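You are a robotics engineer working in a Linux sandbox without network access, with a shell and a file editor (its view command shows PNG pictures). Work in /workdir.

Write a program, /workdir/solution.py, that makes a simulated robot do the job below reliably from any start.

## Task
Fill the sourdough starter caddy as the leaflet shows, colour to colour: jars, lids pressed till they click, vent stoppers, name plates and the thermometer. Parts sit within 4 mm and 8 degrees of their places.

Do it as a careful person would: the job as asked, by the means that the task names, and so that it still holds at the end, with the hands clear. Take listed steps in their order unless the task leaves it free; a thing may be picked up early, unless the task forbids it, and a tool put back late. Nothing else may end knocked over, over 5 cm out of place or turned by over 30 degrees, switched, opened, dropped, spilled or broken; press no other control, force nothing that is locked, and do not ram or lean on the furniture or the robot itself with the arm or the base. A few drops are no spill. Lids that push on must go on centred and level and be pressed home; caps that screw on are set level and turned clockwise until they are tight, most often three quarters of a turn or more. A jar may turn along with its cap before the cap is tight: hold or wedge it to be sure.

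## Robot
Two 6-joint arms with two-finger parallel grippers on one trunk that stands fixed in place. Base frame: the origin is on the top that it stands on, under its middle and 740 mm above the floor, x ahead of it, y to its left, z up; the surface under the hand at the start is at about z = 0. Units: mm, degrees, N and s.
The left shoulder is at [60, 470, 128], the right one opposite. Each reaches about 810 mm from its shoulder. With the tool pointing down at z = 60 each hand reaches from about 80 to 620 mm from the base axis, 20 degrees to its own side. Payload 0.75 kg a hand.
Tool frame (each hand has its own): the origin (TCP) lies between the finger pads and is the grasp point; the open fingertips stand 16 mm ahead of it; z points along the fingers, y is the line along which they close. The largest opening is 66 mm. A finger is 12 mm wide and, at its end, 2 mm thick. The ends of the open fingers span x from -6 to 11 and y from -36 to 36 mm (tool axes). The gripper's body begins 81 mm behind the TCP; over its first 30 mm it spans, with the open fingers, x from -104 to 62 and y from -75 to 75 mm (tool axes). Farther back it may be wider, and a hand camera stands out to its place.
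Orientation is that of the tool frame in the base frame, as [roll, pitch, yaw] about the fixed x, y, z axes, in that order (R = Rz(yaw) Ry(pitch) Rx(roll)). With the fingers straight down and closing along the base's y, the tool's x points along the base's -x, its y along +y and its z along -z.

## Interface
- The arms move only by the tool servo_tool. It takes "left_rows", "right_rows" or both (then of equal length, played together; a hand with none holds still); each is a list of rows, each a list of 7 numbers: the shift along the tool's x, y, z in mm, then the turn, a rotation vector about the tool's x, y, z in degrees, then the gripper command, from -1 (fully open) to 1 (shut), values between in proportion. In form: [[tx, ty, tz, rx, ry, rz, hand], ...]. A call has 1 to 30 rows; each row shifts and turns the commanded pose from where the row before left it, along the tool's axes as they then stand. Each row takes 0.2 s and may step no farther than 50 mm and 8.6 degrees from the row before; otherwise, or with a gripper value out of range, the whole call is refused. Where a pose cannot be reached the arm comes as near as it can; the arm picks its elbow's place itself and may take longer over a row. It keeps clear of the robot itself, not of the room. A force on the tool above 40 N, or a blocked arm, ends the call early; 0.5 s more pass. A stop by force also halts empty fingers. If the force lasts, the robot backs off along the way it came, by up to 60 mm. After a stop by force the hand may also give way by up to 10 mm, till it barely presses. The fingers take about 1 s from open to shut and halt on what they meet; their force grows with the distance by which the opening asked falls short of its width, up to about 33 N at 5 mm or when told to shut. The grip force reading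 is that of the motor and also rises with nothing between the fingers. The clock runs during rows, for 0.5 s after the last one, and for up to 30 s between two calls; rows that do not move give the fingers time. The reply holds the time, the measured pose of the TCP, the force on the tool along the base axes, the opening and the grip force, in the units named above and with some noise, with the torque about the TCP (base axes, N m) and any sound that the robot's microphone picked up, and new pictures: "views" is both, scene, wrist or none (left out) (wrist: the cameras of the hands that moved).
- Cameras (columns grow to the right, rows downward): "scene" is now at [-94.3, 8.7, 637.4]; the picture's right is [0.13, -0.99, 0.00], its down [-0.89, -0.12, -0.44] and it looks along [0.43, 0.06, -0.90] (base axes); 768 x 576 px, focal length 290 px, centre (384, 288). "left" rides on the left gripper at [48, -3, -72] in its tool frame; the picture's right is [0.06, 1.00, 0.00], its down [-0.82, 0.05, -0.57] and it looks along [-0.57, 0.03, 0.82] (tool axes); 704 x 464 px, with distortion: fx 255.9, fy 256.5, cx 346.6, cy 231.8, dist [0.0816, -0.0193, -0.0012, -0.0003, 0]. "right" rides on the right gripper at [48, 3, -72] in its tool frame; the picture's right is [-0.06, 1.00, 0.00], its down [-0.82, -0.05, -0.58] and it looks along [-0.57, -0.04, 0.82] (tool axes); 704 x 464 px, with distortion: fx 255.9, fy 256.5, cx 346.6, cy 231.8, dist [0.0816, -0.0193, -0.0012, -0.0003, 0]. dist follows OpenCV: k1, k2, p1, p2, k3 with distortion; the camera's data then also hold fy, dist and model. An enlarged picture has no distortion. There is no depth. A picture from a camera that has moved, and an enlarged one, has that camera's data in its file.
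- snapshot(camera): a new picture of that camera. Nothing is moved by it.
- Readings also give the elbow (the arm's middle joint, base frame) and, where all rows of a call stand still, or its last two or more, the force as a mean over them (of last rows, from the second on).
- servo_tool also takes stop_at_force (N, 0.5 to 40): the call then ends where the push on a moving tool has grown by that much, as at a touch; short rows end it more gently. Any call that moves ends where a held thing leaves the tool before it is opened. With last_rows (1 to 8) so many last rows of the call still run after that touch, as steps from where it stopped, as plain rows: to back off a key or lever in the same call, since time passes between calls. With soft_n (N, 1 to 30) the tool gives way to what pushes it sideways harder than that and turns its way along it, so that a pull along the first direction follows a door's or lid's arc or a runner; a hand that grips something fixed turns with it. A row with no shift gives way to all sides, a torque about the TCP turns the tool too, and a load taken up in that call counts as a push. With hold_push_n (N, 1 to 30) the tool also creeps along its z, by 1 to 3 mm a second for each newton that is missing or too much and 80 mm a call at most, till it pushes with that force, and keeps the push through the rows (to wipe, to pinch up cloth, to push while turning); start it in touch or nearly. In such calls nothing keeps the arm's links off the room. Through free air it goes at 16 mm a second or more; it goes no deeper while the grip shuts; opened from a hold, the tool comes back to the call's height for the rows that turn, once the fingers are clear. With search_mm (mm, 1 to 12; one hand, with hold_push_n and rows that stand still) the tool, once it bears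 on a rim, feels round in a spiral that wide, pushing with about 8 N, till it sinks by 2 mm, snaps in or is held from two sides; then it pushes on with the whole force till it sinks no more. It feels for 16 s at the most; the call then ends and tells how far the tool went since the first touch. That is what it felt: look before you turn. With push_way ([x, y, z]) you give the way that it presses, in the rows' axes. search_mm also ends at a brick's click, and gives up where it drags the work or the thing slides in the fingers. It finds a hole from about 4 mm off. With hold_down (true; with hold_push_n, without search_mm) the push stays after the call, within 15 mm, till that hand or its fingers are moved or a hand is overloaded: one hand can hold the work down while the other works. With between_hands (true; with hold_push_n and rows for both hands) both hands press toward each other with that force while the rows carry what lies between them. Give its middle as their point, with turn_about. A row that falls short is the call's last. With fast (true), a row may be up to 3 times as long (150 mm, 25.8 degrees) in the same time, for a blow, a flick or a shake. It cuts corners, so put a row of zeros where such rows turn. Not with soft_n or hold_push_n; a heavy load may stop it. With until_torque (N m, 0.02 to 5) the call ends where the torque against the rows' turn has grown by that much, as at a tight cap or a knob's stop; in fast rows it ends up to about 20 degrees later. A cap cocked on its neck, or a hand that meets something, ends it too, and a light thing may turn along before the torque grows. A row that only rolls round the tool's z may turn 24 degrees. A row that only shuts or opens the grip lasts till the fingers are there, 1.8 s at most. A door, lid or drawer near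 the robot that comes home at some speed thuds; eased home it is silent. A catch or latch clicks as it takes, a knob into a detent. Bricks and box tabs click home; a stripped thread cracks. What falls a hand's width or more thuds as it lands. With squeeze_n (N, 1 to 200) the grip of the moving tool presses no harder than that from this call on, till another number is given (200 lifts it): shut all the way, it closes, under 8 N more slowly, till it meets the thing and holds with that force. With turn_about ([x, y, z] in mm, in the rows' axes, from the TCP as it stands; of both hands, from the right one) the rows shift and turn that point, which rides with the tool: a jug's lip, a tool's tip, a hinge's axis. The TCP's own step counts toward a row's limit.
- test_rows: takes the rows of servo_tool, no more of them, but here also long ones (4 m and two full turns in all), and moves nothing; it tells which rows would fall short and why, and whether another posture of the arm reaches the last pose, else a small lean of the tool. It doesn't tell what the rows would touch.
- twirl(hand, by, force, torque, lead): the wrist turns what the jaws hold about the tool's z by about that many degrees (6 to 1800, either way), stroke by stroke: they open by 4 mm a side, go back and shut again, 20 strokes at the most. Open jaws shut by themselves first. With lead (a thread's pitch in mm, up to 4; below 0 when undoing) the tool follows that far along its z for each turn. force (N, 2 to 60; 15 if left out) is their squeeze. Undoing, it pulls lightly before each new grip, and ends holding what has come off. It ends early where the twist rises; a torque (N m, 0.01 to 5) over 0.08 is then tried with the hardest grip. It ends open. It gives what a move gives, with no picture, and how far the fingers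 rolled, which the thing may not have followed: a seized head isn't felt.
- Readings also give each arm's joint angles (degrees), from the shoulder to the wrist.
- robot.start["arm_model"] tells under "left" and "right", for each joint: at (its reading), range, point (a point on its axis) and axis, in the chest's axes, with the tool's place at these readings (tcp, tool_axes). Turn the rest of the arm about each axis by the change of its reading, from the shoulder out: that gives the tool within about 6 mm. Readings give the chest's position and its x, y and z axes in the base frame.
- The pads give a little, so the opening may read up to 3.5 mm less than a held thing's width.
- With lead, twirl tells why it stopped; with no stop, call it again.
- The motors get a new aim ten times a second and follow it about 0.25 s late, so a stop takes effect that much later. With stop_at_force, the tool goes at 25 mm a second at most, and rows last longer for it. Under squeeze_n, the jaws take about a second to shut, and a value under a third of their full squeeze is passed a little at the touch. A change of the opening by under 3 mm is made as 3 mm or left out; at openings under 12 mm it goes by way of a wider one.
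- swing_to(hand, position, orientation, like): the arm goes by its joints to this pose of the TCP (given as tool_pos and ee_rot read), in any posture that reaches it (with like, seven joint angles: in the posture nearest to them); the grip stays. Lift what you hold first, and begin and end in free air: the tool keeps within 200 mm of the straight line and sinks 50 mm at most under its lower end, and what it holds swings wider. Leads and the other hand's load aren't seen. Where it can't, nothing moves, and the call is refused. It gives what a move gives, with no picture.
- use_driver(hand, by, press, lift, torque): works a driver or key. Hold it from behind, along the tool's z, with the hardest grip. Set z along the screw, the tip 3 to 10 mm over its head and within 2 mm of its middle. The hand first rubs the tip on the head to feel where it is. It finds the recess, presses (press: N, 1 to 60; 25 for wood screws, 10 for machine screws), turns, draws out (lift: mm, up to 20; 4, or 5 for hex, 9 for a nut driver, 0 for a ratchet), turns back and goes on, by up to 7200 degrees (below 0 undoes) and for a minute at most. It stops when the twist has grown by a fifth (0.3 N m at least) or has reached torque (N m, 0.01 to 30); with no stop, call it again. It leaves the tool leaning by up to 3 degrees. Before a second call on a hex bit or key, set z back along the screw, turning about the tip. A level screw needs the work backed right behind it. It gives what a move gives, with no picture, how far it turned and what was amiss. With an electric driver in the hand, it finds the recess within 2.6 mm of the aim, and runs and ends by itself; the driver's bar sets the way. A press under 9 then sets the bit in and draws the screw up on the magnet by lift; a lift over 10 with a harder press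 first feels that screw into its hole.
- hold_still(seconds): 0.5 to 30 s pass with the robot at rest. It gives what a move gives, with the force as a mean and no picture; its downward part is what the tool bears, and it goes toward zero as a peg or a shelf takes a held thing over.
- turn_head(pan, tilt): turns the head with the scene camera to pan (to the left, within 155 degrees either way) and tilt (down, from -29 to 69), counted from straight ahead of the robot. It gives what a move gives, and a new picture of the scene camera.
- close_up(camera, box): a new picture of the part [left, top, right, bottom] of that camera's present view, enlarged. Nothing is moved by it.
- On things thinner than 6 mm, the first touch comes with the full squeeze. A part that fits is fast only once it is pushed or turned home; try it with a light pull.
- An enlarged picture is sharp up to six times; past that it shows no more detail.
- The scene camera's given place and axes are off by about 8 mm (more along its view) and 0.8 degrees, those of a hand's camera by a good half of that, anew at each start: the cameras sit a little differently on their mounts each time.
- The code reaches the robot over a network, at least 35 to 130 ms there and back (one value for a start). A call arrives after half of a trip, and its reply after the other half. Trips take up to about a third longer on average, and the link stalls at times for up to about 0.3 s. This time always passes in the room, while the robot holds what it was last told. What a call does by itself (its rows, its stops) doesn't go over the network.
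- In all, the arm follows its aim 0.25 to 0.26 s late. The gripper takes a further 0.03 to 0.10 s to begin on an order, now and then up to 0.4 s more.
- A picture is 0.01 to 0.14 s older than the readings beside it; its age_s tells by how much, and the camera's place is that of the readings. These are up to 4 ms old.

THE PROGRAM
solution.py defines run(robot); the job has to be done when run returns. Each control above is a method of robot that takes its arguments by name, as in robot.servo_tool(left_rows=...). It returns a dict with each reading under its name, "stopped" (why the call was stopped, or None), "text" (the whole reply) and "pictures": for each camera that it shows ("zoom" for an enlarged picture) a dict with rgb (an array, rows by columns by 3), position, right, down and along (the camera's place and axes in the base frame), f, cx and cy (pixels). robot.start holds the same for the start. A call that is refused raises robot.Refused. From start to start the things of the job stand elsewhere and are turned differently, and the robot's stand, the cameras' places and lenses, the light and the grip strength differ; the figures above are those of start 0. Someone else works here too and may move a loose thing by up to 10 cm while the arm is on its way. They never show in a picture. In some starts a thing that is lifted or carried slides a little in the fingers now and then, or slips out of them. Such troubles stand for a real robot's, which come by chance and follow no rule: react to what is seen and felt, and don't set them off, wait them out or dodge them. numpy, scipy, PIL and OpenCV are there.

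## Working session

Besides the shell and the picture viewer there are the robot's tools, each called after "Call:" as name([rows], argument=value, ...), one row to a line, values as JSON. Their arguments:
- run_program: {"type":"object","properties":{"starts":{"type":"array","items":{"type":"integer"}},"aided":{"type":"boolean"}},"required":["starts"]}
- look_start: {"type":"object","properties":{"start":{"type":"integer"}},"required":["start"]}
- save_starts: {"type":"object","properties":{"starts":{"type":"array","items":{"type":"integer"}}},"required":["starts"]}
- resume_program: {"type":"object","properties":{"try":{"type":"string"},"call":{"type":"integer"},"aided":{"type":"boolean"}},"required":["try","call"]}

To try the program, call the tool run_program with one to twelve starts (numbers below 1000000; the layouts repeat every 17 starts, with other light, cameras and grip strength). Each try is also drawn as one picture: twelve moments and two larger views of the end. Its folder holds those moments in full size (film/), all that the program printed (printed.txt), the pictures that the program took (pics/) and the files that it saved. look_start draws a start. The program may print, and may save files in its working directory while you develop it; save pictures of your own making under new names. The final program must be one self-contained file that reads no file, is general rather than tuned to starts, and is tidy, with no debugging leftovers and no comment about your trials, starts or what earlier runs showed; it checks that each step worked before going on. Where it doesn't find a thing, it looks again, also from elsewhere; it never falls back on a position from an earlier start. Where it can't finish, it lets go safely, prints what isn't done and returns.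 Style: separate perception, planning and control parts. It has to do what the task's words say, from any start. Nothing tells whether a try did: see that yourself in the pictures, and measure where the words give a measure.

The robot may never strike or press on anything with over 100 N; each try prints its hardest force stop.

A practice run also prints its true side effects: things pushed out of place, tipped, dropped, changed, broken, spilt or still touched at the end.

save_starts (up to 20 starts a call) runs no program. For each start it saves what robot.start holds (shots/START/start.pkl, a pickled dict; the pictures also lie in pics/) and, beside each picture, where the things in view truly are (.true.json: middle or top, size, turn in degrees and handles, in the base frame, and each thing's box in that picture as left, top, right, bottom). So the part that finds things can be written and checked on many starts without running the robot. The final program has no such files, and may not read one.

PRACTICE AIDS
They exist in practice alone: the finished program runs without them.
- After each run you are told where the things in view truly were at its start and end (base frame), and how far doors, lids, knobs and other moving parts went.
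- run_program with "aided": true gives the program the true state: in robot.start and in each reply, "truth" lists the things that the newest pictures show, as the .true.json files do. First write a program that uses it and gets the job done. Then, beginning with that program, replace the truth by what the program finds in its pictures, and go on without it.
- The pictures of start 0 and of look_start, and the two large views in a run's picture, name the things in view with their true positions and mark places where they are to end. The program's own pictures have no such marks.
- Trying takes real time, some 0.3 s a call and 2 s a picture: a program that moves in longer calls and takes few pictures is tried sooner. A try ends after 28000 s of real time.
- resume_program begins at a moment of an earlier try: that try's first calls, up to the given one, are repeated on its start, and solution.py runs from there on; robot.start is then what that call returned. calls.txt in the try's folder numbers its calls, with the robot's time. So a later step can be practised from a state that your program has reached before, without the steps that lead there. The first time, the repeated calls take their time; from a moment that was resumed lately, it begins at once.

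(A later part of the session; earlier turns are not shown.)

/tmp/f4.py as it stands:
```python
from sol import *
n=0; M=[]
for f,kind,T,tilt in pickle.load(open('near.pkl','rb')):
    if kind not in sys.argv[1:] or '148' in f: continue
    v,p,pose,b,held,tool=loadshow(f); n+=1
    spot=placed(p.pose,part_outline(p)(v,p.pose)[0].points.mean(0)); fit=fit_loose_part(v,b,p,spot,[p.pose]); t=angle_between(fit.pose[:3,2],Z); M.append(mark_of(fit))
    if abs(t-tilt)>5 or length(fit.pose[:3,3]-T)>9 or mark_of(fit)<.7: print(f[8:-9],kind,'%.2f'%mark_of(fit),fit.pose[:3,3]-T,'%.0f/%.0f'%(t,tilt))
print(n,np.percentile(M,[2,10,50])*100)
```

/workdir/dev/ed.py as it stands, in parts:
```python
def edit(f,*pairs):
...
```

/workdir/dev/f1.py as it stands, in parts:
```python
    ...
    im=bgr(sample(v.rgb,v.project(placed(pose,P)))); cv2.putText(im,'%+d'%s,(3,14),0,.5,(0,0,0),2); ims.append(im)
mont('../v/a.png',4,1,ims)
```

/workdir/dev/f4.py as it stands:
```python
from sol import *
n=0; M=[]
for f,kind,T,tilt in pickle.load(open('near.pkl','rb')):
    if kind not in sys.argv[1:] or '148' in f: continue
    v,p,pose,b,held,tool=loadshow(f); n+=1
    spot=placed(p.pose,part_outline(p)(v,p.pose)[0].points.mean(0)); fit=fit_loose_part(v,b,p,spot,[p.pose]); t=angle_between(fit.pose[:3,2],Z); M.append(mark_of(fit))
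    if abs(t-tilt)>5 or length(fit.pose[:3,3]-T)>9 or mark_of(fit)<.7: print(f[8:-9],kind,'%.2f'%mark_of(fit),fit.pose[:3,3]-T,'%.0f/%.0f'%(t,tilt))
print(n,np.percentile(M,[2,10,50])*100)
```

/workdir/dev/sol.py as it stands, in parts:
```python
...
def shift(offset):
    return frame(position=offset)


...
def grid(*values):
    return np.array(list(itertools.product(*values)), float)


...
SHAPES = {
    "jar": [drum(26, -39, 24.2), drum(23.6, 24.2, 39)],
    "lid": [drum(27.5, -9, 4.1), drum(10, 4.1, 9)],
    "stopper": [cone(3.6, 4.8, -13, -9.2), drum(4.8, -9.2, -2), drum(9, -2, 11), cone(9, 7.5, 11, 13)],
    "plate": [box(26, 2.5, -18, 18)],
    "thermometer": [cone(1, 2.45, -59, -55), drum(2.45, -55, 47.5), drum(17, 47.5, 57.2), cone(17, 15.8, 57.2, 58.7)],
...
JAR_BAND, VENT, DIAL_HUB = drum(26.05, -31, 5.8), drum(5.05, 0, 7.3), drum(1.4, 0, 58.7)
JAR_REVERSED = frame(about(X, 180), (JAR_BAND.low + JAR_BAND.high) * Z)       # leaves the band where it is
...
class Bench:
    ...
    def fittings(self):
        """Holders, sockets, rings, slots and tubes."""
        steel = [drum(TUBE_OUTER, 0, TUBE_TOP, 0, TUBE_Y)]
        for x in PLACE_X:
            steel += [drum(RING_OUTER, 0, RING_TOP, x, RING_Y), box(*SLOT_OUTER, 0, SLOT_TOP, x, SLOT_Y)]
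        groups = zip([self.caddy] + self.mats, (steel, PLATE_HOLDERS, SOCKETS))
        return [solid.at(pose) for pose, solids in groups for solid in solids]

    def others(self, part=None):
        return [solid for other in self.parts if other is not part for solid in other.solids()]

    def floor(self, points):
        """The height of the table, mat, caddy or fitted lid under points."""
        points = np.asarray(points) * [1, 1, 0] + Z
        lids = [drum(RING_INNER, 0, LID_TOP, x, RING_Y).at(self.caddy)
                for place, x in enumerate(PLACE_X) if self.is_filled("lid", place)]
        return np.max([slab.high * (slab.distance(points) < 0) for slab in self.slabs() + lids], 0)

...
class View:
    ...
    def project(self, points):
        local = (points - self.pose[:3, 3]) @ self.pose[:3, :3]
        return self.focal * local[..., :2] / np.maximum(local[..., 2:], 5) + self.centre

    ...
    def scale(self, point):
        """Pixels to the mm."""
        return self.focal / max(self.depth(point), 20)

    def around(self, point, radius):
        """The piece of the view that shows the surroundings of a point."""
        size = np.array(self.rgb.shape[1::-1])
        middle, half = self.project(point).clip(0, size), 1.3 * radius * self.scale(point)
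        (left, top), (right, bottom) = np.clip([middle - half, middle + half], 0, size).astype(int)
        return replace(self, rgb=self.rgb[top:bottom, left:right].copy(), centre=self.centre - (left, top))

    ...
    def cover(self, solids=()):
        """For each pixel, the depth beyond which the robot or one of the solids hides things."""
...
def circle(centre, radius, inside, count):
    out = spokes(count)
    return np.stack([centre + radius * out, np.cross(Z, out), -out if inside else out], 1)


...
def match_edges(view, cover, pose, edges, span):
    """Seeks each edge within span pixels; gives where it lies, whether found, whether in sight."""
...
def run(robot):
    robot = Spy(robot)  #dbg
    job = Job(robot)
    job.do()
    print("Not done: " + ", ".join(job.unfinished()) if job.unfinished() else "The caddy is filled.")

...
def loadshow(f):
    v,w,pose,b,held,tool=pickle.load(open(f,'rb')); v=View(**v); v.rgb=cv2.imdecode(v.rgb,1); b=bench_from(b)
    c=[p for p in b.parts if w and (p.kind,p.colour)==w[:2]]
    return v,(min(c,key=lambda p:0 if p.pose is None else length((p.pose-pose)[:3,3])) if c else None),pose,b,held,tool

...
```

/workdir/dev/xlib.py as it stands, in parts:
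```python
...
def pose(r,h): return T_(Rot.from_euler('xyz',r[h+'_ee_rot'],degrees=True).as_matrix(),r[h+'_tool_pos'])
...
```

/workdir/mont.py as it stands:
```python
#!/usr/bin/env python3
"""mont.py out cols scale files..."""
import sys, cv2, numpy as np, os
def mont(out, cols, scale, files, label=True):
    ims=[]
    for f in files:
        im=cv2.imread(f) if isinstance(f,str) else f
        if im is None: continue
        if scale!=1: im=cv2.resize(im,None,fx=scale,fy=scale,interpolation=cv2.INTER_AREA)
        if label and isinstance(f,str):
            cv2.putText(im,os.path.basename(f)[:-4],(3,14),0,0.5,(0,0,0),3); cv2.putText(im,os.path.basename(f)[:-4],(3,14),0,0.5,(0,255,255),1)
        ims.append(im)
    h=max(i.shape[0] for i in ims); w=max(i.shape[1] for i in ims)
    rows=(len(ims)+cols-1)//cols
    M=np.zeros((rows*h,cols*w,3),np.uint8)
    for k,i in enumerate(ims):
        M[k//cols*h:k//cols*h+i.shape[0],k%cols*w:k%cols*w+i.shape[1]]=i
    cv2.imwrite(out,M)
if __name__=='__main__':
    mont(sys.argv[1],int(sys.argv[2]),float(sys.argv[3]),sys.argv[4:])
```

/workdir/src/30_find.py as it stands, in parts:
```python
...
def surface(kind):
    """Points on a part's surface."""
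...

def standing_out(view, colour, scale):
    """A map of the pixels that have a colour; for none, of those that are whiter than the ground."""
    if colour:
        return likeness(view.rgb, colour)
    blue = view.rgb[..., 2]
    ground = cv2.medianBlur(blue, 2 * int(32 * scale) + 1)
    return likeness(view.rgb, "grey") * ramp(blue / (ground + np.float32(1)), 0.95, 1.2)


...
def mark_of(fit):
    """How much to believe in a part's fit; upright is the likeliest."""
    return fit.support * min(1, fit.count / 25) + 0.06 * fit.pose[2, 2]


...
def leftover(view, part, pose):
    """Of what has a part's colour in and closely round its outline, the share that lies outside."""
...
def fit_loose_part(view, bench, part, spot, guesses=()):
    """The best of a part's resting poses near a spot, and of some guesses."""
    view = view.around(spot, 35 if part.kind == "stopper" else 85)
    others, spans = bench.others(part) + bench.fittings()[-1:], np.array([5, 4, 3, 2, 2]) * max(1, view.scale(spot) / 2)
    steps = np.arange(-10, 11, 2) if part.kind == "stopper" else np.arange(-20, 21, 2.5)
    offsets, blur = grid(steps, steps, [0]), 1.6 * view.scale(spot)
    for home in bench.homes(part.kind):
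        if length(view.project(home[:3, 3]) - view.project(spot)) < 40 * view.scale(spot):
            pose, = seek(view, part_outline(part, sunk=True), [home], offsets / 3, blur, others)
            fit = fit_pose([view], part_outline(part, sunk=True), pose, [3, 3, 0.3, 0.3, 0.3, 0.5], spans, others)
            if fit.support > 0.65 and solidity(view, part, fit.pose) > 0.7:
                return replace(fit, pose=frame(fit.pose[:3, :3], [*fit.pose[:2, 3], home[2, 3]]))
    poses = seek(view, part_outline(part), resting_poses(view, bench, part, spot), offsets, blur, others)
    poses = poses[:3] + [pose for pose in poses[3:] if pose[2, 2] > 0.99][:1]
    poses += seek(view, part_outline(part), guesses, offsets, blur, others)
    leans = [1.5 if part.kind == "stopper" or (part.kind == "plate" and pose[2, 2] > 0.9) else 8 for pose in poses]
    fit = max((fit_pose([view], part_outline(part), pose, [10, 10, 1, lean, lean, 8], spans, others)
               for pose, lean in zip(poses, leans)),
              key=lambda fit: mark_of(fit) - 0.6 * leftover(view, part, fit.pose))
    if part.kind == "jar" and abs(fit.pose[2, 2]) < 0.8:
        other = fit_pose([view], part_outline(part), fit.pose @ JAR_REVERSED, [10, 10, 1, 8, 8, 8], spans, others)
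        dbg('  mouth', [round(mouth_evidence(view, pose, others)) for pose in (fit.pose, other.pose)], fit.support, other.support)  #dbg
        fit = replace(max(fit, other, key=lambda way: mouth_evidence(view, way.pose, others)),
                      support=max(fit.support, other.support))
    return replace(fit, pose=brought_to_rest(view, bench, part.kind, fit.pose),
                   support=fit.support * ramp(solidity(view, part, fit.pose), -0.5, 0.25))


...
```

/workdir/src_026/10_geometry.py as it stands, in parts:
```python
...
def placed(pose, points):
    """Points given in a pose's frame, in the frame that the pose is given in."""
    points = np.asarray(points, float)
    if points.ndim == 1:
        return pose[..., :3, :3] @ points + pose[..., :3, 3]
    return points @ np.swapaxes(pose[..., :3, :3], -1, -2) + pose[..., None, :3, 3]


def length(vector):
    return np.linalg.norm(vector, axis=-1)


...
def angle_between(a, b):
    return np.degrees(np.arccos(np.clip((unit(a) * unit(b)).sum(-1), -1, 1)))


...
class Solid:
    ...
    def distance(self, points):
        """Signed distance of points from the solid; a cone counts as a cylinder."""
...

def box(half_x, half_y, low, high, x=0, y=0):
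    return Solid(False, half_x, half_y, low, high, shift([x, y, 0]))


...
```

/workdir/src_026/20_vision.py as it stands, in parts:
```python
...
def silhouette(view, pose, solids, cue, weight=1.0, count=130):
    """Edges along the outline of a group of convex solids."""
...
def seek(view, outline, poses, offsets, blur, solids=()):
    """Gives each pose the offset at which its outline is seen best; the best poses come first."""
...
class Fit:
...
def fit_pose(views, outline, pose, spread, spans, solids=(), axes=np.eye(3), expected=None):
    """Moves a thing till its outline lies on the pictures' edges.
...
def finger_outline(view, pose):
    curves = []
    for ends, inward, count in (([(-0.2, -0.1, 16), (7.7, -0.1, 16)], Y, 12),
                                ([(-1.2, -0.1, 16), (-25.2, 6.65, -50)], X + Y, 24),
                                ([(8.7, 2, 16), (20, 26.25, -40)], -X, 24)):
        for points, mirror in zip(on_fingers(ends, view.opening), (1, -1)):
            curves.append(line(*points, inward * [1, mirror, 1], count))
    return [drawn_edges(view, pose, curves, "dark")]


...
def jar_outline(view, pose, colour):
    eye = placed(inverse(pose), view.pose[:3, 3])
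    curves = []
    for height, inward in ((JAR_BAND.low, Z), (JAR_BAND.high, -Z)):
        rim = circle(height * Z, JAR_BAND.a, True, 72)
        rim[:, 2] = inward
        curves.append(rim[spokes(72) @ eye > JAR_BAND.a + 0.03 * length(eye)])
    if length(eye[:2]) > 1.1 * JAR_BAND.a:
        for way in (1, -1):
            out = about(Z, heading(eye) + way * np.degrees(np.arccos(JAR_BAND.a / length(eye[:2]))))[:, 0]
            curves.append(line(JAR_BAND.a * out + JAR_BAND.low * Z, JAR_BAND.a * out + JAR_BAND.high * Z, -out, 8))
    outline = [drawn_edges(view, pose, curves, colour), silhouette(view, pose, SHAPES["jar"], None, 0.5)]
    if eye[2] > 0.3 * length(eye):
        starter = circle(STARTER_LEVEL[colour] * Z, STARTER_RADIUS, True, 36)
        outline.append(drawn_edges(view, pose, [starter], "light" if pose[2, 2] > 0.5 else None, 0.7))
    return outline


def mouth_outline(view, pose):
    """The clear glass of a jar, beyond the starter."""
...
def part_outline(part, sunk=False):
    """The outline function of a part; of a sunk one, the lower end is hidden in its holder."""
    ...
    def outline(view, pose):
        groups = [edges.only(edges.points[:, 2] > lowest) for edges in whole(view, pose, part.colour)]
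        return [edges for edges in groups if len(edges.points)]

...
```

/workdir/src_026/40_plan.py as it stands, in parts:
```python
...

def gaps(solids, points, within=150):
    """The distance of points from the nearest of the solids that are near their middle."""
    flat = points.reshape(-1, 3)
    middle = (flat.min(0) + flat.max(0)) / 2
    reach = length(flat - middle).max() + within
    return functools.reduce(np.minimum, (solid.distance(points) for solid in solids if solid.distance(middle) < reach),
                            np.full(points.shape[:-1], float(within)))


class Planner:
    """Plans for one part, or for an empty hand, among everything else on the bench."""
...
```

View /workdir/v/a.png

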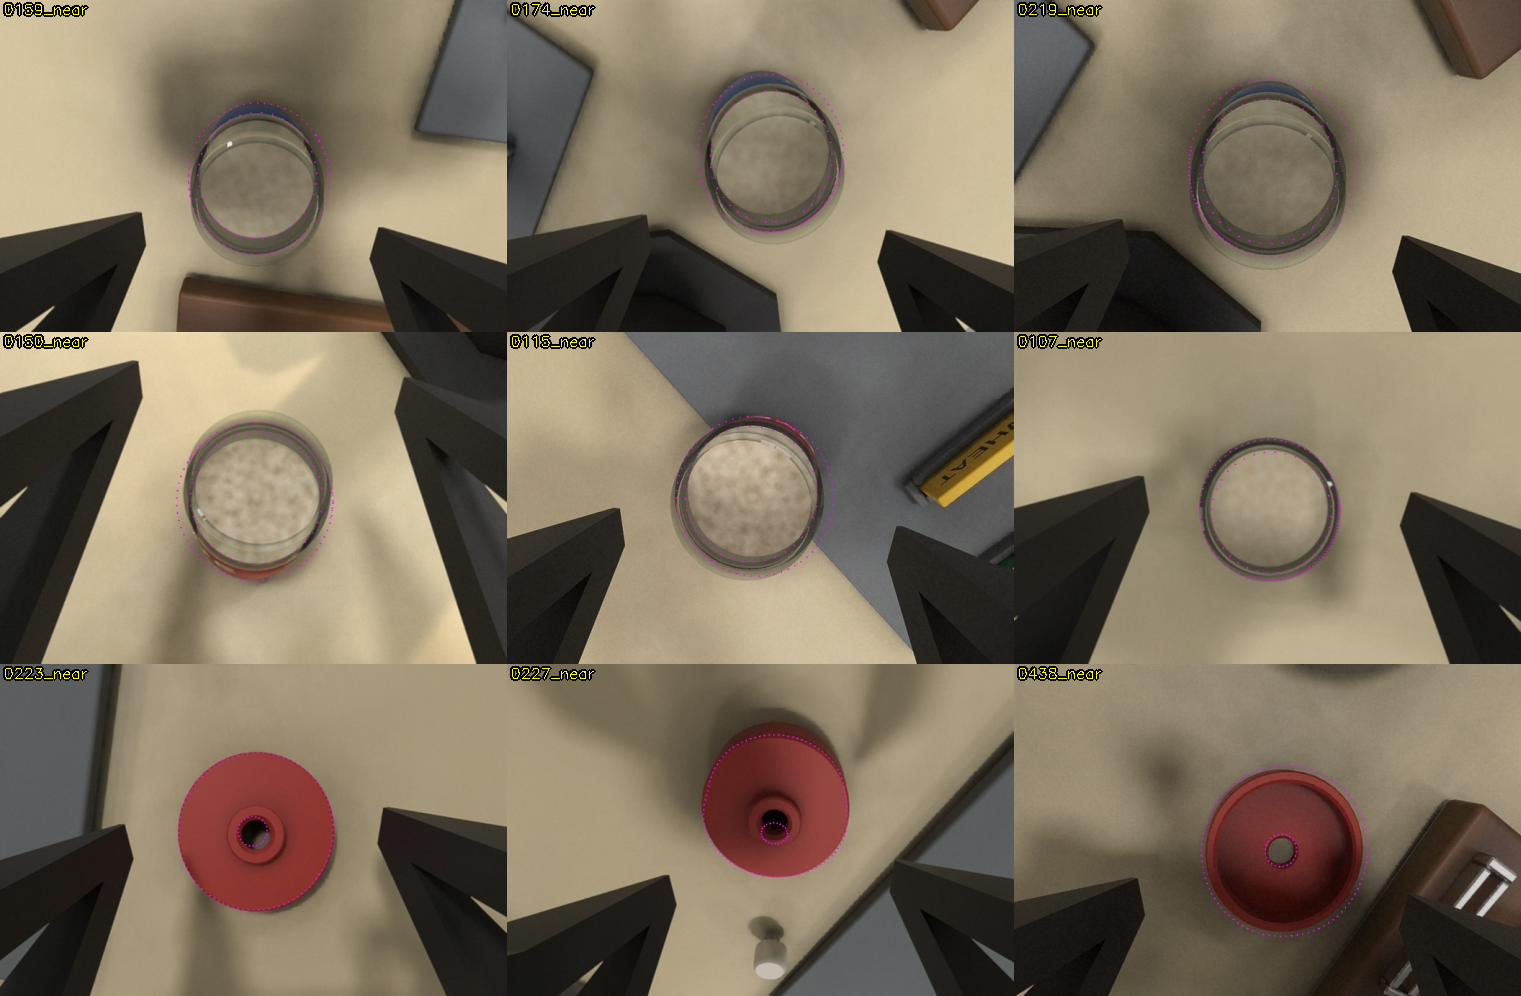

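```bash
cd /workdir/dev; cat > _e.py <<'E'
from ed import edit
g='''def gaps(solids, points, within=150):
    """The distance of points from the nearest of the solids that are near their middle."""
    flat = points.reshape(-1, 3)
    middle = (flat.min(0) + flat.max(0)) / 2
    reach = length(flat - middle).max() + within
    return functools.reduce(np.minimum, (solid.distance(points) for solid in solids if solid.distance(middle) < reach),
                            np.full(points.shape[:-1], float(within)))


'''
edit('40_plan.py',(g,''))
edit('10_geometry.py',("def box(half_x",g+"def box(half_x"))
edit('30_find.py',
("def standing_out(",'''def is_level(pose):
    """Whether a part stands on an end or lies on its side."""
    return abs((angle_between(pose[:3, 2], Z) + 45) % 90 - 45) < 4


def can_rest(bench, part, pose):
    """Whether a part is level, or else has an edge or a thing to lean on."""
    points = placed(pose, surface(part.kind))
    return (is_level(pose) or part.kind == "stopper" or np.ptp(bench.floor(points)) > 0
            or gaps(bench.others(part) + bench.fittings(), points).min() < 4)


def standing_out('''),
("    poses = poses[:3] + [pose for pose in poses[3:] if pose[2, 2] > 0.99][:1]\n","""    if part.kind == "jar" and abs""","""    best_by_tilt = {round(pose[2, 2], 2): pose for pose in reversed(poses)}
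    starts = [(pose, 1 if is_level(pose) else 8) for pose in best_by_tilt.values()]
    starts += [(pose, 8) for pose in poses[:2] + seek(view, part_outline(part), guesses, offsets, blur, others)]

    def fitted(pose, lean):
        lean = min(lean, 1.5) if part.kind == "stopper" or (part.kind == "plate" and pose[2, 2] > 0.9) else lean
        return fit_pose([view], part_outline(part), pose, [10, 10, 1, lean, lean, 8], spans, others)

    fit = max(itertools.starmap(fitted, starts),
              key=lambda fit: mark_of(fit) - 0.6 * leftover(view, part, fit.pose) + 0.3 * can_rest(bench, part, fit.pose))
"""),
("other = fit_pose([view], part_outline(part), fit.pose @ JAR_REVERSED, [10, 10, 1, 8, 8, 8], spans, others)","other = fitted(fit.pose @ JAR_REVERSED, 8)"))
edit('20_vision.py',
("""None, 0.7))
    return outline
""","""None, 0.7))
    if eye[2] > 0.85 * length(eye):
        outline.append(silhouette(view, pose, SHAPES["jar"][1:], "dark", 0.7, count=48))
    return outline
"""))
E
python3 _e.py; cd ..; ./build.sh; cd dev; python3 f4.py lid > /tmp/new2.txt & python3 f4.py jar > /tmp/new.txt; wait; cat /tmp/new.txt /tmp/new2.txt
```

```text
022_start124/o/0118 jar 0.69 [-5.2  2.5  0.1] 0/0
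022_start124/o/0179 jar 0.68 [-1.7  3.5 -0.4] 0/0
022_start128/o/0085 jar 0.62 [-1.2  1.5  0.4] 14/14
022_start128/o/0142 jar 0.61 [-1.1 -0.7  0.3] 0/0
022_start137/o/0085 jar 0.67 [ 0.9 -0.4  0.4] 14/13
022_start137/o/0088 jar 0.62 [ 0.8 -0.6  1.2] 19/13
022_start137/o/0092 jar 0.61 [ 0.7 -0.2 -0.5] 14/13
022_start137/o/0185 jar 0.65 [0.4 1.2 0.5] 0/0
022_start143/o/0116 jar 0.62 [-1.  -0.8  0.9] 12/13
023_start136/o/0182 jar 0.47 [-1.4  2.4 -0.2] 0/0
023_start136/o/0188 jar 0.63 [-0.6 -0.3 -0.2] 0/0
023_start136/o/0194 jar 0.63 [-0.6 -1.9 -0.3] 0/0
023_start136/o/0232 jar 0.65 [-0.1 -0.6  0.1] 0/0
023_start139/o/0178 jar 0.50 [-2.4  4.3 -0.2] 0/0
023_start140/o/0085 jar 0.09 [23.3 53.   1.4] 3/0
023_start140/o/0104 jar 0.54 [ 0.8  0.7 -0.5] 180/0
023_start140/o/0110 jar 0.65 [1.3 0.2 0.4] 1/0
023_start140/o/0116 jar 0.65 [ 0.7 -0.1  0.3] 1/0
023_start140/o/0178 jar 0.56 [-0.5  3.1 -0.2] 0/0
023_start140/o/0210 jar 0.59 [0.9 0.2 0.4] 1/0
023_start144/o/0123 jar 0.58 [2.4 2.  0.5] 0/0
023_start144/o/0152 jar 0.62 [ 3.7 -2.2 -0.2] 0/0
023_start144/o/0155 jar 0.63 [ 2.6 -1.6  0.5] 0/0
023_start144/o/0159 jar 0.64 [ 3.6 -1.5  0.4] 0/0
023_start144/o/0165 jar 0.40 [1.9 2.9 0.1] 0/0
023_start146/o/0187 jar 0.64 [-2.3 -0.4 -0.1] 0/0
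023_start146/o/0190 jar 0.80 [-2.6 -0.   2.8] 7/0
023_start146/o/0193 jar 0.60 [-1.9 -0.7  0.2] 0/0
023_start146/o/0199 jar 0.68 [-2.4  0.   1.2] 2/0
023_start147/o/0121 jar 0.66 [ 3.3 -0.6  0.5] 1/0
023_start147/o/0156 jar 0.61 [ 0.3 -0.2 -0.3] 0/0
023_start147/o/0192 jar 0.62 [-0.2 -1.3  0. ] 0/0
024_start800005/o/0085 jar 0.68 [-4.3  2.   0.7] 3/0
024_start800005/o/0150 jar 0.66 [-0.7  1.5 -0.1] 0/0
024_start800005/o/0187 jar 0.68 [-0.   0.1  0.4] 0/0
024_start800016/o/0133 jar 0.67 [ 0.5 -0.2  0.2] 15/16
024_start800016/o/0161 jar 0.22 [  1.2 -49.4   1. ] 3/0
024_start810005/o/0086 jar 0.63 [ 2.3 -3.6  0.2] 0/0
024_start820009/o/0181 jar 0.61 [0.4 0.6 0.1] 0/0
024_start820010/o/0115 jar 0.67 [ 3.3 -1.8 -0. ] 1/0
024_start820010/o/0119 jar 0.60 [ 2.5 -3.7  2.6] 13/0
024_start820010/o/0122 jar 0.54 [ 3.5 -2.9  4. ] 12/0
024_start820010/o/0190 jar 0.49 [ 4.6 -1.2 -0.1] 1/0
024_start820010/o/0206 jar 0.69 [ 3.7 -2.2  0.3] 1/0
024_start830009/o/0085 jar 0.59 [0.  0.1 0.2] 13/13
024_start830009/o/0127 jar 0.69 [-0.3  0.2  0.3] 0/0
024_start830009/o/0150 jar 0.59 [-0.   0.9  0.2] 0/0
024_start830009/o/0153 jar 0.45 [-4.2  0.6  0. ] 0/0
024_start830009/o/0157 jar 0.47 [3.9 0.4 1.3] 3/0
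024_start830009/o/0280 jar 0.62 [ 0.5  0.5 -0.2] 0/0
025_start800100/o/0085 jar 0.62 [ 4.2 -0.9  0.6] 92/90
025_start800100/o/0307 jar 0.60 [5.7 0.4 1.3] 2/0
025_start800100/o/0336 jar 0.60 [-0.9  1.1 -0.3] 0/0
025_start800101/o/0108 jar 0.64 [-0.3  0.6 -0.3] 0/0
025_start800101/o/0142 jar 0.65 [0.2 0.3 0.3] 16/16
025_start800112/o/0119 jar 0.60 [-1.  -1.5  1.3] 13/13
025_start800112/o/0149 jar 0.61 [0.3 1.6 0.3] 0/0
025_start800112/o/0180 jar 0.24 [ 65.5 -24.1   1.5] 3/0
025_start810110/o/0085 jar 0.64 [-3.1  1.9  0.4] 14/14
025_start810110/o/0091 jar 0.63 [-3.1  2.1  0.3] 14/14
025_start810110/o/0094 jar 0.55 [-1.4  4.6 -0.1] 13/14
025_start810110/o/0130 jar 0.62 [-1.1 -0.9  0.1] 0/0
025_start810110/o/0133 jar 0.69 [-0.9  0.6  5.3] 15/0
025_start810110/o/0139 jar 0.42 [-3.9 -4.6  0.3] 1/0
025_start810110/o/0143 jar 0.58 [-1.3 -0.5 -0.1] 0/0
025_start810110/o/0219 jar 0.59 [-1.3 -0.2  0. ] 0/0
025_start810110/o/0222 jar 0.65 [-0.8  2.1  0.1] 180/0
025_start810110/o/0225 jar 0.53 [ 0.4 -2.2  1.3] 3/0
025_start810110/o/0229 jar 0.21 [-6.5  4.4  0.4] 1/0
025_start810110/o/0245 jar 0.43 [-2.8 -4.9  0.5] 0/0
025_start820104/o/0118 jar 0.55 [-1.3 -1.8  1.1] 13/13
025_start820104/o/0124 jar 0.15 [-13.4  -2.1  -0.8] 128/13
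025_start820104/o/0153 jar 0.61 [0.1 1.2 0.3] 0/0
025_start820111/o/0182 jar 0.59 [0.1 0.  0.4] 0/0
025_start820112/o/0120 jar 0.66 [ 3.4 -1.6  0.6] 1/0
027_start155/o/0085 jar 0.62 [-2.1  1.5  0.6] 0/0
027_start155/o/0091 jar 0.62 [-1.6  1.4  0.7] 0/0
027_start155/o/0151 jar 0.65 [-0.5  1.3  0.5] 0/0
027_start155/o/0182 jar 0.64 [ 0.1 -0.  -0. ] 0/0
027_start158/o/0085 jar 0.72 [-6.7  7.   0.6] 1/0
027_start158/o/0116 jar 0.65 [-6.3  3.1 -0. ] 1/0
027_start162/o/0083 jar 0.63 [-1.8  1.7  0.3] 14/14
027_start162/o/0086 jar 0.58 [-3.9  3.9 -3.2] 5/14
027_start162/o/0159 jar 0.60 [-1.1 -0.4  0.2] 0/0
027_start162/o/0162 jar 0.68 [-1.1  1.   5. ] 13/0
027_start162/o/0168 jar 0.66 [-1.1  1.   4.9] 13/0
027_start162/o/0174 jar 0.57 [-1.   0.1 -0.1] 0/0
027_start162/o/0208 jar 0.63 [-2.7 -1.2  1.5] 3/0
027_start162/o/0211 jar 0.61 [-0.9  0.2 -0.2] 0/0
027_start163/o/0230 jar 0.62 [-1.6 -1.4 -0.3] 0/0
027_start165/o/0149 jar 0.58 [4.1 0.4 4.1] 11/0
027_start165/o/0155 jar 0.62 [3.7 0.1 5.6] 15/0
027_start167/o/0205 jar 0.60 [-0.2 -0.4  0.3] 0/0
027_start820104/o/0119 jar 0.56 [-1.5 -1.3  0.8] 13/13
027_start820104/o/0155 jar 0.62 [-0.   1.2  0.3] 0/0
200 [24.4 56.9 71.3]
022_start124/o/0223 lid 0.74 [3.1 3.5 0.5] 180/0
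022_start124/o/0227 lid 0.66 [1.7 6.1 1.1] 3/0
022_start124/o/0233 lid 0.61 [4.9 7.4 0.3] 0/0
022_start124/o/0326 lid 0.74 [2.  1.4 0.1] 180/0
022_start124/o/0381 lid 0.74 [ 3.6  4.  -0.1] 180/0
022_start124/o/0385 lid 0.69 [2.2 6.4 1.2] 3/0
022_start124/o/0391 lid 0.62 [4.5 8.2 0.5] 0/0
023_start139/o/0317 lid 0.10 [  6.9 -17.3  18.4] 90/0
024_start810005/o/0223 lid 0.70 [-3.4  0.6 -0.2] 0/0
024_start830009/o/0360 lid 0.06 [-41.2  64.4  -0. ] 0/0
025_start800100/o/0377 lid 0.07 [ 33.3 -25.1  -0.1] 0/0
025_start810110/o/0445 lid 0.70 [ 1.3 -1.2 -0.2] 179/180
027_start158/o/0234 lid 0.06 [-4.9 67.2  0.7] 0/0
97 [  6.6  70.7 104.9]
```

```bash
cd /workdir/dev; cat > f5.py <<'E'
from sol import *
N={f:(T,t) for f,k,T,t in pickle.load(open('near.pkl','rb'))}; fs=[]
for a in sys.argv[1:]:
    f='../runs/%s_start%s/o/%s_near.pkl'%tuple(a.split('/')); v,p,pose,b,held,tool=loadshow(f); T,t=N[f]
    spans=np.array([5,4,3,2,2])*max(1,v.scale(T)/2); st=np.arange(-8,9,1.)
    s,=seek(v,part_outline(p),[shift(T)],grid(st,st,[0]),v.scale(T),())
    fit=fit_pose([v],part_outline(p),s,[10,10,1,1,1,8],spans)
    w=v.around(fit.pose[:3,3],36); k=500/max(w.rgb.shape[:2]); im=cv2.resize(np.ascontiguousarray(w.rgb[...,::-1]),None,fx=k,fy=k); o=[]
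    for e in part_outline(p)(w,fit.pose):
        tg,fo,vis=match_edges(w,w.cover(),fit.pose,e,spans[-1]); u=w.project(placed(fit.pose,e.points)); ok=fo&(length(tg-u)<2*max(spans[-1]/3,.7)); o.append('%s %d/%d'%(e.cue,ok.sum(),vis.sum()))
        for x,g in zip(u,ok): cv2.circle(im,tuple(int(c) for c in (x+.5)*k),1,(0,255,0) if g else (255,0,255),-1)
    print(a,'%.2f'%fit.support,fit.pose[:3,3]-T,o,'scale %.1f'%v.scale(T)); fs.append('/tmp/%s.png'%a.replace('/','_')); cv2.imwrite(fs[-1],im)
import subprocess; subprocess.run(['python3','../mont.py','../v/a.png','3','1']+fs)
E
python3 f5.py 027/162/0162 025/810110/0229 023/140/0104 023/144/0165 022/124/0223 022/124/0227
```

```text
027/162/0162 0.53 [-1.  -0.2  0.9] ['blue 15/58', 'None 68/73', 'light 35/36', 'dark 11/48'] scale 3.0
025/810110/0229 0.55 [-1.3 -0.4  1. ] ['blue 13/54', 'None 72/72', 'light 35/36', 'dark 11/48'] scale 3.1
023/140/0104 0.53 [ 0.6 -0.4  1. ] ['None 41/70', 'light 23/36', 'dark 19/48'] scale 3.1
023/144/0165 0.54 [ 2.5 -2.   1.1] ['red 16/56', 'None 67/72', 'light 36/36', 'dark 8/48'] scale 3.2
022/124/0223 0.27 [3.2 3.4 0.4] ['red 49/94', 'light 24/24'] scale 3.7
022/124/0227 0.53 [1.5 7.2 0.7] ['red 56/95', 'light 8/24'] scale 3.6
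```

View /workdir/v/a.png

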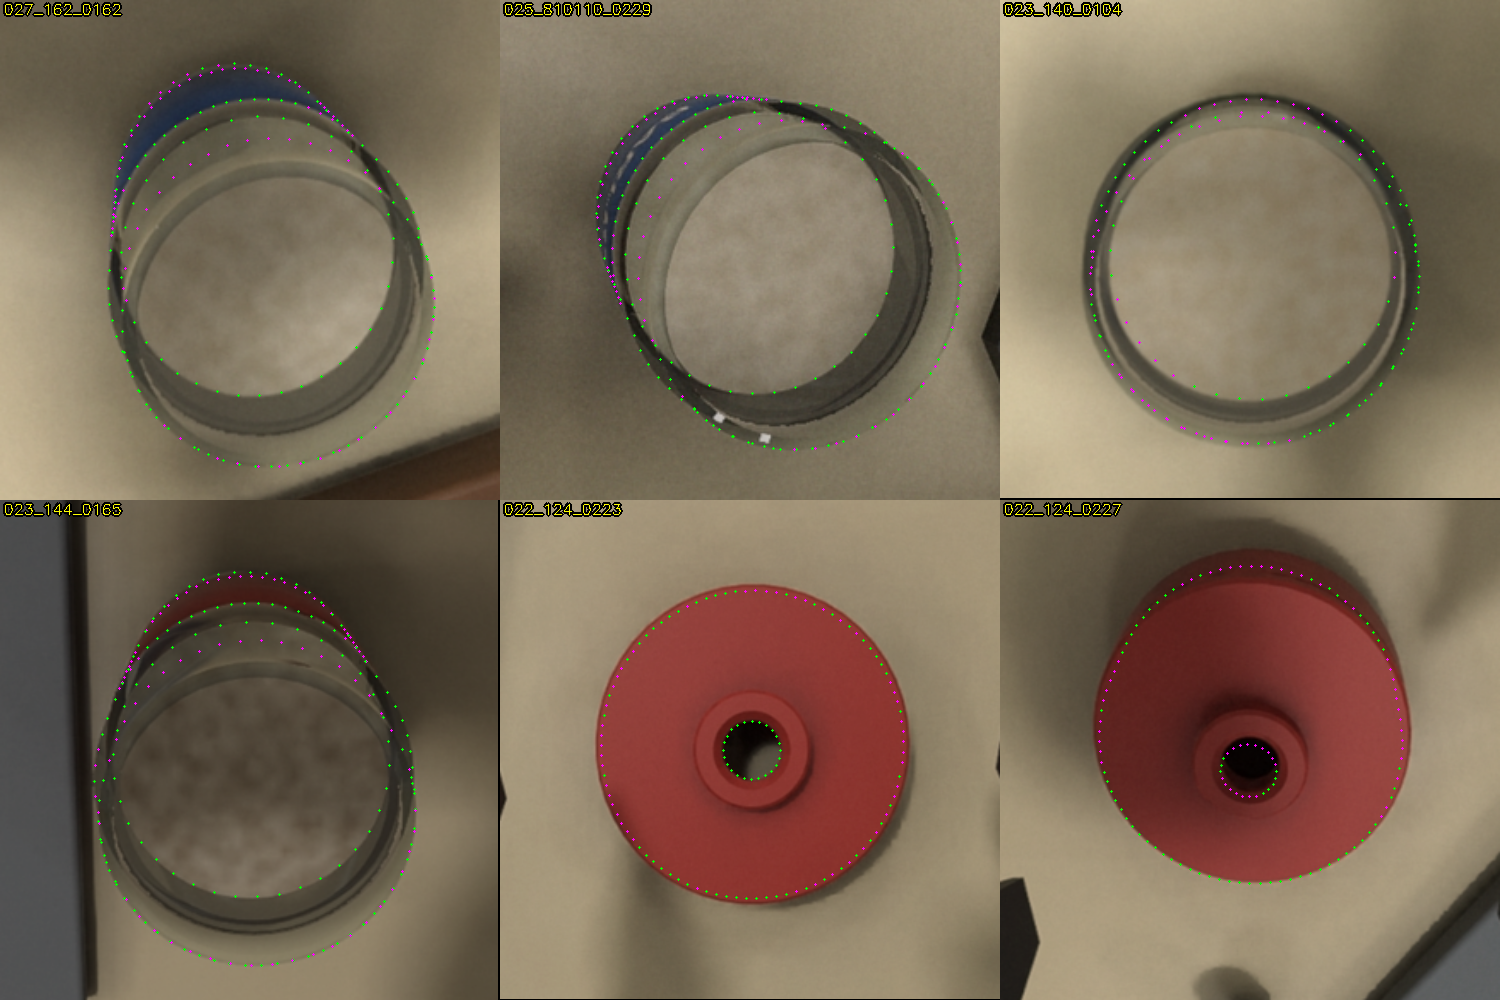

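```bash
cd /workdir/dev; cat > _e.py <<'E'
from ed import edit
edit('20_vision.py',
("""    if eye[2] > 0.85 * length(eye):
        outline.append(silhouette(view, pose, SHAPES["jar"][1:], "dark", 0.7, count=48))
""",""),
("""    curves = []
    for height, inward in ((JAR_BAND.low, Z), (JAR_BAND.high, -Z)):
""","""    curves, grazing = [], length(eye[:2]) - JAR_BAND.a < 0.25 * eye[2]
    for height, inward in ((JAR_BAND.high, -Z), (JAR_BAND.low, Z))[:1 if grazing else 2]:
"""),
("    if length(eye[:2]) > 1.1 * JAR_BAND.a:","    if length(eye[:2]) > 1.1 * JAR_BAND.a and not grazing:"))
edit('30_find.py',
("[10, 10, 1, lean, lean, 8]","[10, 10, 3, lean, lean, 8]"),
("""    fit = max(itertools.starmap(fitted, starts),
              key=lambda fit: mark_of(fit) - 0.6 * leftover(view, part, fit.pose) + 0.3 * can_rest(bench, part, fit.pose))
""","""    def merit(fit):
        as_guessed = sum(fit.pose[:3, 2] @ guess[:3, 2] for guess in guesses)
        return mark_of(fit) - 0.6 * leftover(view, part, fit.pose) + 0.3 * can_rest(bench, part, fit.pose) + 0.08 * as_guessed

    fit = max(itertools.starmap(fitted, starts), key=merit)
"""))
E
python3 _e.py; cd ..; ./build.sh; cd dev; python3 f4.py lid > /tmp/new2.txt & python3 f4.py jar > /tmp/new.txt; wait; cat /tmp/new.txt /tmp/new2.txt
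```

```text
023_start140/o/0085 jar 0.08 [26.5 48.5  0.3] 0/0
023_start144/o/0123 jar 0.69 [ 2.5  1.6 -0.1] 0/0
024_start800016/o/0161 jar 0.16 [  2.8 -41.9   0.4] 1/0
024_start820010/o/0119 jar 0.75 [ 3.3 -3.7  2.2] 14/0
024_start820010/o/0122 jar 0.60 [ 3.5 -2.7  4.5] 12/0
024_start820010/o/0190 jar 0.80 [ 2.6 -1.6  3.3] 8/0
024_start830009/o/0153 jar 0.47 [-4.   0.4  0.4] 1/0
024_start830009/o/0157 jar 0.48 [2.5 1.  0.3] 1/0
025_start800112/o/0180 jar 0.26 [ 65.6 -24.3   0.7] 3/0
025_start810110/o/0094 jar 0.81 [-3.1  4.1 -3.8] 3/14
025_start820104/o/0118 jar 0.65 [-1.4 -1.8  1.1] 13/13
027_start158/o/0085 jar 0.94 [-6.5  6.9  0.4] 1/0
027_start820104/o/0119 jar 0.67 [-1.6 -1.4  0.5] 13/13
200 [48.4 77.  97.8]
022_start124/o/0233 lid 0.65 [4.9 7.2 0.7] 1/0
023_start139/o/0317 lid 0.07 [ 22.8 -21.5   0. ] 0/0
024_start810005/o/0223 lid 0.69 [-3.3  0.5  0. ] 0/0
024_start830009/o/0360 lid 0.06 [-38.8  64.4   0.7] 1/0
025_start800100/o/0377 lid 0.06 [ 33.  -26.9  -0.3] 0/0
025_start810110/o/0438 lid 0.83 [2.3 0.9 1. ] 1/180
025_start810110/o/0445 lid 0.66 [ 0.9 -2.8  0.8] 1/180
025_start810110/o/0641 lid 0.67 [3.2 0.1 0.6] 1/180
025_start810110/o/0646 lid 0.69 [ 2.1 -0.1  0.8] 177/180
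027_start158/o/0234 lid 0.06 [-4.8 67.5  0. ] 0/0
97 [  6.4  74.3 105.1]
```

```bash
cd /workdir; ls; ls src dev; wc -l src/*; cat build.sh; diff -r src src_026 | head -200
```

```text
build.sh
dev
mont.py
pics
runs
shots
solution.py
src
src_022
src_026
start0
v
dev:
__pycache__
_e.py
_t.py
a1.py
a2.py
a3.py
a4.py
a5.py
a6.py
benches.pkl
c1.py
c2.py
cams0.pkl
cams1.pkl
data.py
dims.py
e1.py
ed.py
end.py
f1.py
f2.py
f3.py
f4.py
f5.py
fitcaddy0.py
g1.py
h1.py
hooks.py
j1.py
j2.py
j3.py
j4.py
j5.py
jd.py
l1.py
l2.py
l3.py
l4.py
l5.py
l6.py
lg.sh
lying.pkl
n2.py
n3.py
near.pkl
none.py
o.txt
p1.py
p2.py
p3.py
plot.py
poses.pkl
pp.sh
s1.py
s2.py
sl.py
sol.py
stiff.pkl
t1.py
t2.py
t20.py
t3.py
t4.py
tlib.py
tr.py
v1.py
x_hand.py
x_self.py
xfit.py
xlib.py
xvis.py

src:
00_head.py
10_geometry.py
12_robot.py
14_things.py
20_vision.py
30_find.py
40_plan.py
60_control.py
70_hand.py
80_job.py
    17 src/00_head.py
   151 src/10_geometry.py
   120 src/12_robot.py
   155 src/14_things.py
   405 src/20_vision.py
   443 src/30_find.py
   302 src/40_plan.py
   252 src/60_control.py
   312 src/70_hand.py
   221 src/80_job.py
  2378 total
#!/bin/bash
# build.sh            -> dev/sol.py (library with debug lines)
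# build.sh final      -> solution.py without debug lines
# build.sh tail.py    -> solution.py = debug build + dev/hooks.py + tail
cd /workdir
cat src/*.py > dev/sol.py; cat dev/hooks.py >> dev/sol.py
if [ "$1" = final ]; then cat src/*.py | grep -v '#dbg' > solution.py
elif [ -n "$1" ]; then cat dev/sol.py $1 > solution.py; fi
diff -r src/10_geometry.py src_026/10_geometry.py
131,139d130
< def gaps(solids, points, within=150):
<     """The distance of points from the nearest of the solids that are near their middle."""
<     flat = points.reshape(-1, 3)
<     middle = (flat.min(0) + flat.max(0)) / 2
<     reach = length(flat - middle).max() + within
<     return functools.reduce(np.minimum, (solid.distance(points) for solid in solids if solid.distance(middle) < reach),
<                             np.full(points.shape[:-1], float(within)))
< 
< 
diff -r src/20_vision.py src_026/20_vision.py
349,350c349,350
<     curves, grazing = [], length(eye[:2]) - JAR_BAND.a < 0.25 * eye[2]
<     for height, inward in ((JAR_BAND.high, -Z), (JAR_BAND.low, Z))[:1 if grazing else 2]:
---
>     curves = []
>     for height, inward in ((JAR_BAND.low, Z), (JAR_BAND.high, -Z)):
354c354
<     if length(eye[:2]) > 1.1 * JAR_BAND.a and not grazing:
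---
>     if length(eye[:2]) > 1.1 * JAR_BAND.a:
diff -r src/30_find.py src_026/30_find.py
163,174d162
< def is_level(pose):
<     """Whether a part stands on an end or lies on its side."""
<     return abs((angle_between(pose[:3, 2], Z) + 45) % 90 - 45) < 4
< 
< 
< def can_rest(bench, part, pose):
<     """Whether a part is level, or else has an edge or a thing to lean on."""
<     points = placed(pose, surface(part.kind))
<     return (is_level(pose) or part.kind == "stopper" or np.ptp(bench.floor(points)) > 0
<             or gaps(bench.others(part) + bench.fittings(), points).min() < 4)
< 
< 
232,242d219
< def leftover(view, part, pose):
<     """Of what has a part's colour in and closely round its outline, the share that lies outside."""
<     if not part.colour:
<         return 0
<     zones, pixels = np.zeros(view.rgb.shape[:2], np.uint8), view.project(placed(pose, surface(part.kind)))
<     for zone, rim in ((1, 9), (2, 1.5)):
<         paint(zones, pixels, zone, int(rim * view.scale(pose[:3, 3])))
<     alike = likeness(view.rgb, part.colour)
<     return alike[zones == 1].sum() / (alike[zones > 0].sum() + 0.03 * (zones == 2).sum() + 1)
< 
< 
267,279c244,248
<     best_by_tilt = {round(pose[2, 2], 2): pose for pose in reversed(poses)}
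<     starts = [(pose, 1 if is_level(pose) else 8) for pose in best_by_tilt.values()]
<     starts += [(pose, 8) for pose in poses[:2] + seek(view, part_outline(part), guesses, offsets, blur, others)]
< 
<     def fitted(pose, lean):
<         lean = min(lean, 1.5) if part.kind == "stopper" or (part.kind == "plate" and pose[2, 2] > 0.9) else lean
<         return fit_pose([view], part_outline(part), pose, [10, 10, 3, lean, lean, 8], spans, others)
< 
<     def merit(fit):
<         as_guessed = sum(fit.pose[:3, 2] @ guess[:3, 2] for guess in guesses)
<         return mark_of(fit) - 0.6 * leftover(view, part, fit.pose) + 0.3 * can_rest(bench, part, fit.pose) + 0.08 * as_guessed
< 
<     fit = max(itertools.starmap(fitted, starts), key=merit)
---
>     poses = poses[:3] + [pose for pose in poses[3:] if pose[2, 2] > 0.99][:1]
>     poses += seek(view, part_outline(part), guesses, offsets, blur, others)
>     leans = [1.5 if part.kind == "stopper" or (part.kind == "plate" and pose[2, 2] > 0.9) else 8 for pose in poses]
>     fit = max((fit_pose([view], part_outline(part), pose, [10, 10, 1, lean, lean, 8], spans, others)
>                for pose, lean in zip(poses, leans)), key=mark_of)
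281c250
<         other = fitted(fit.pose @ JAR_REVERSED, 8)
---
>         other = fit_pose([view], part_outline(part), fit.pose @ JAR_REVERSED, [10, 10, 1, 8, 8, 8], spans, others)
diff -r src/40_plan.py src_026/40_plan.py
101a102,110
> def gaps(solids, points, within=150):
>     """The distance of points from the nearest of the solids that are near their middle."""
>     flat = points.reshape(-1, 3)
>     middle = (flat.min(0) + flat.max(0)) / 2
>     reach = length(flat - middle).max() + within
>     return functools.reduce(np.minimum, (solid.distance(points) for solid in solids if solid.distance(middle) < reach),
>                             np.full(points.shape[:-1], float(within)))
> 
> 
```

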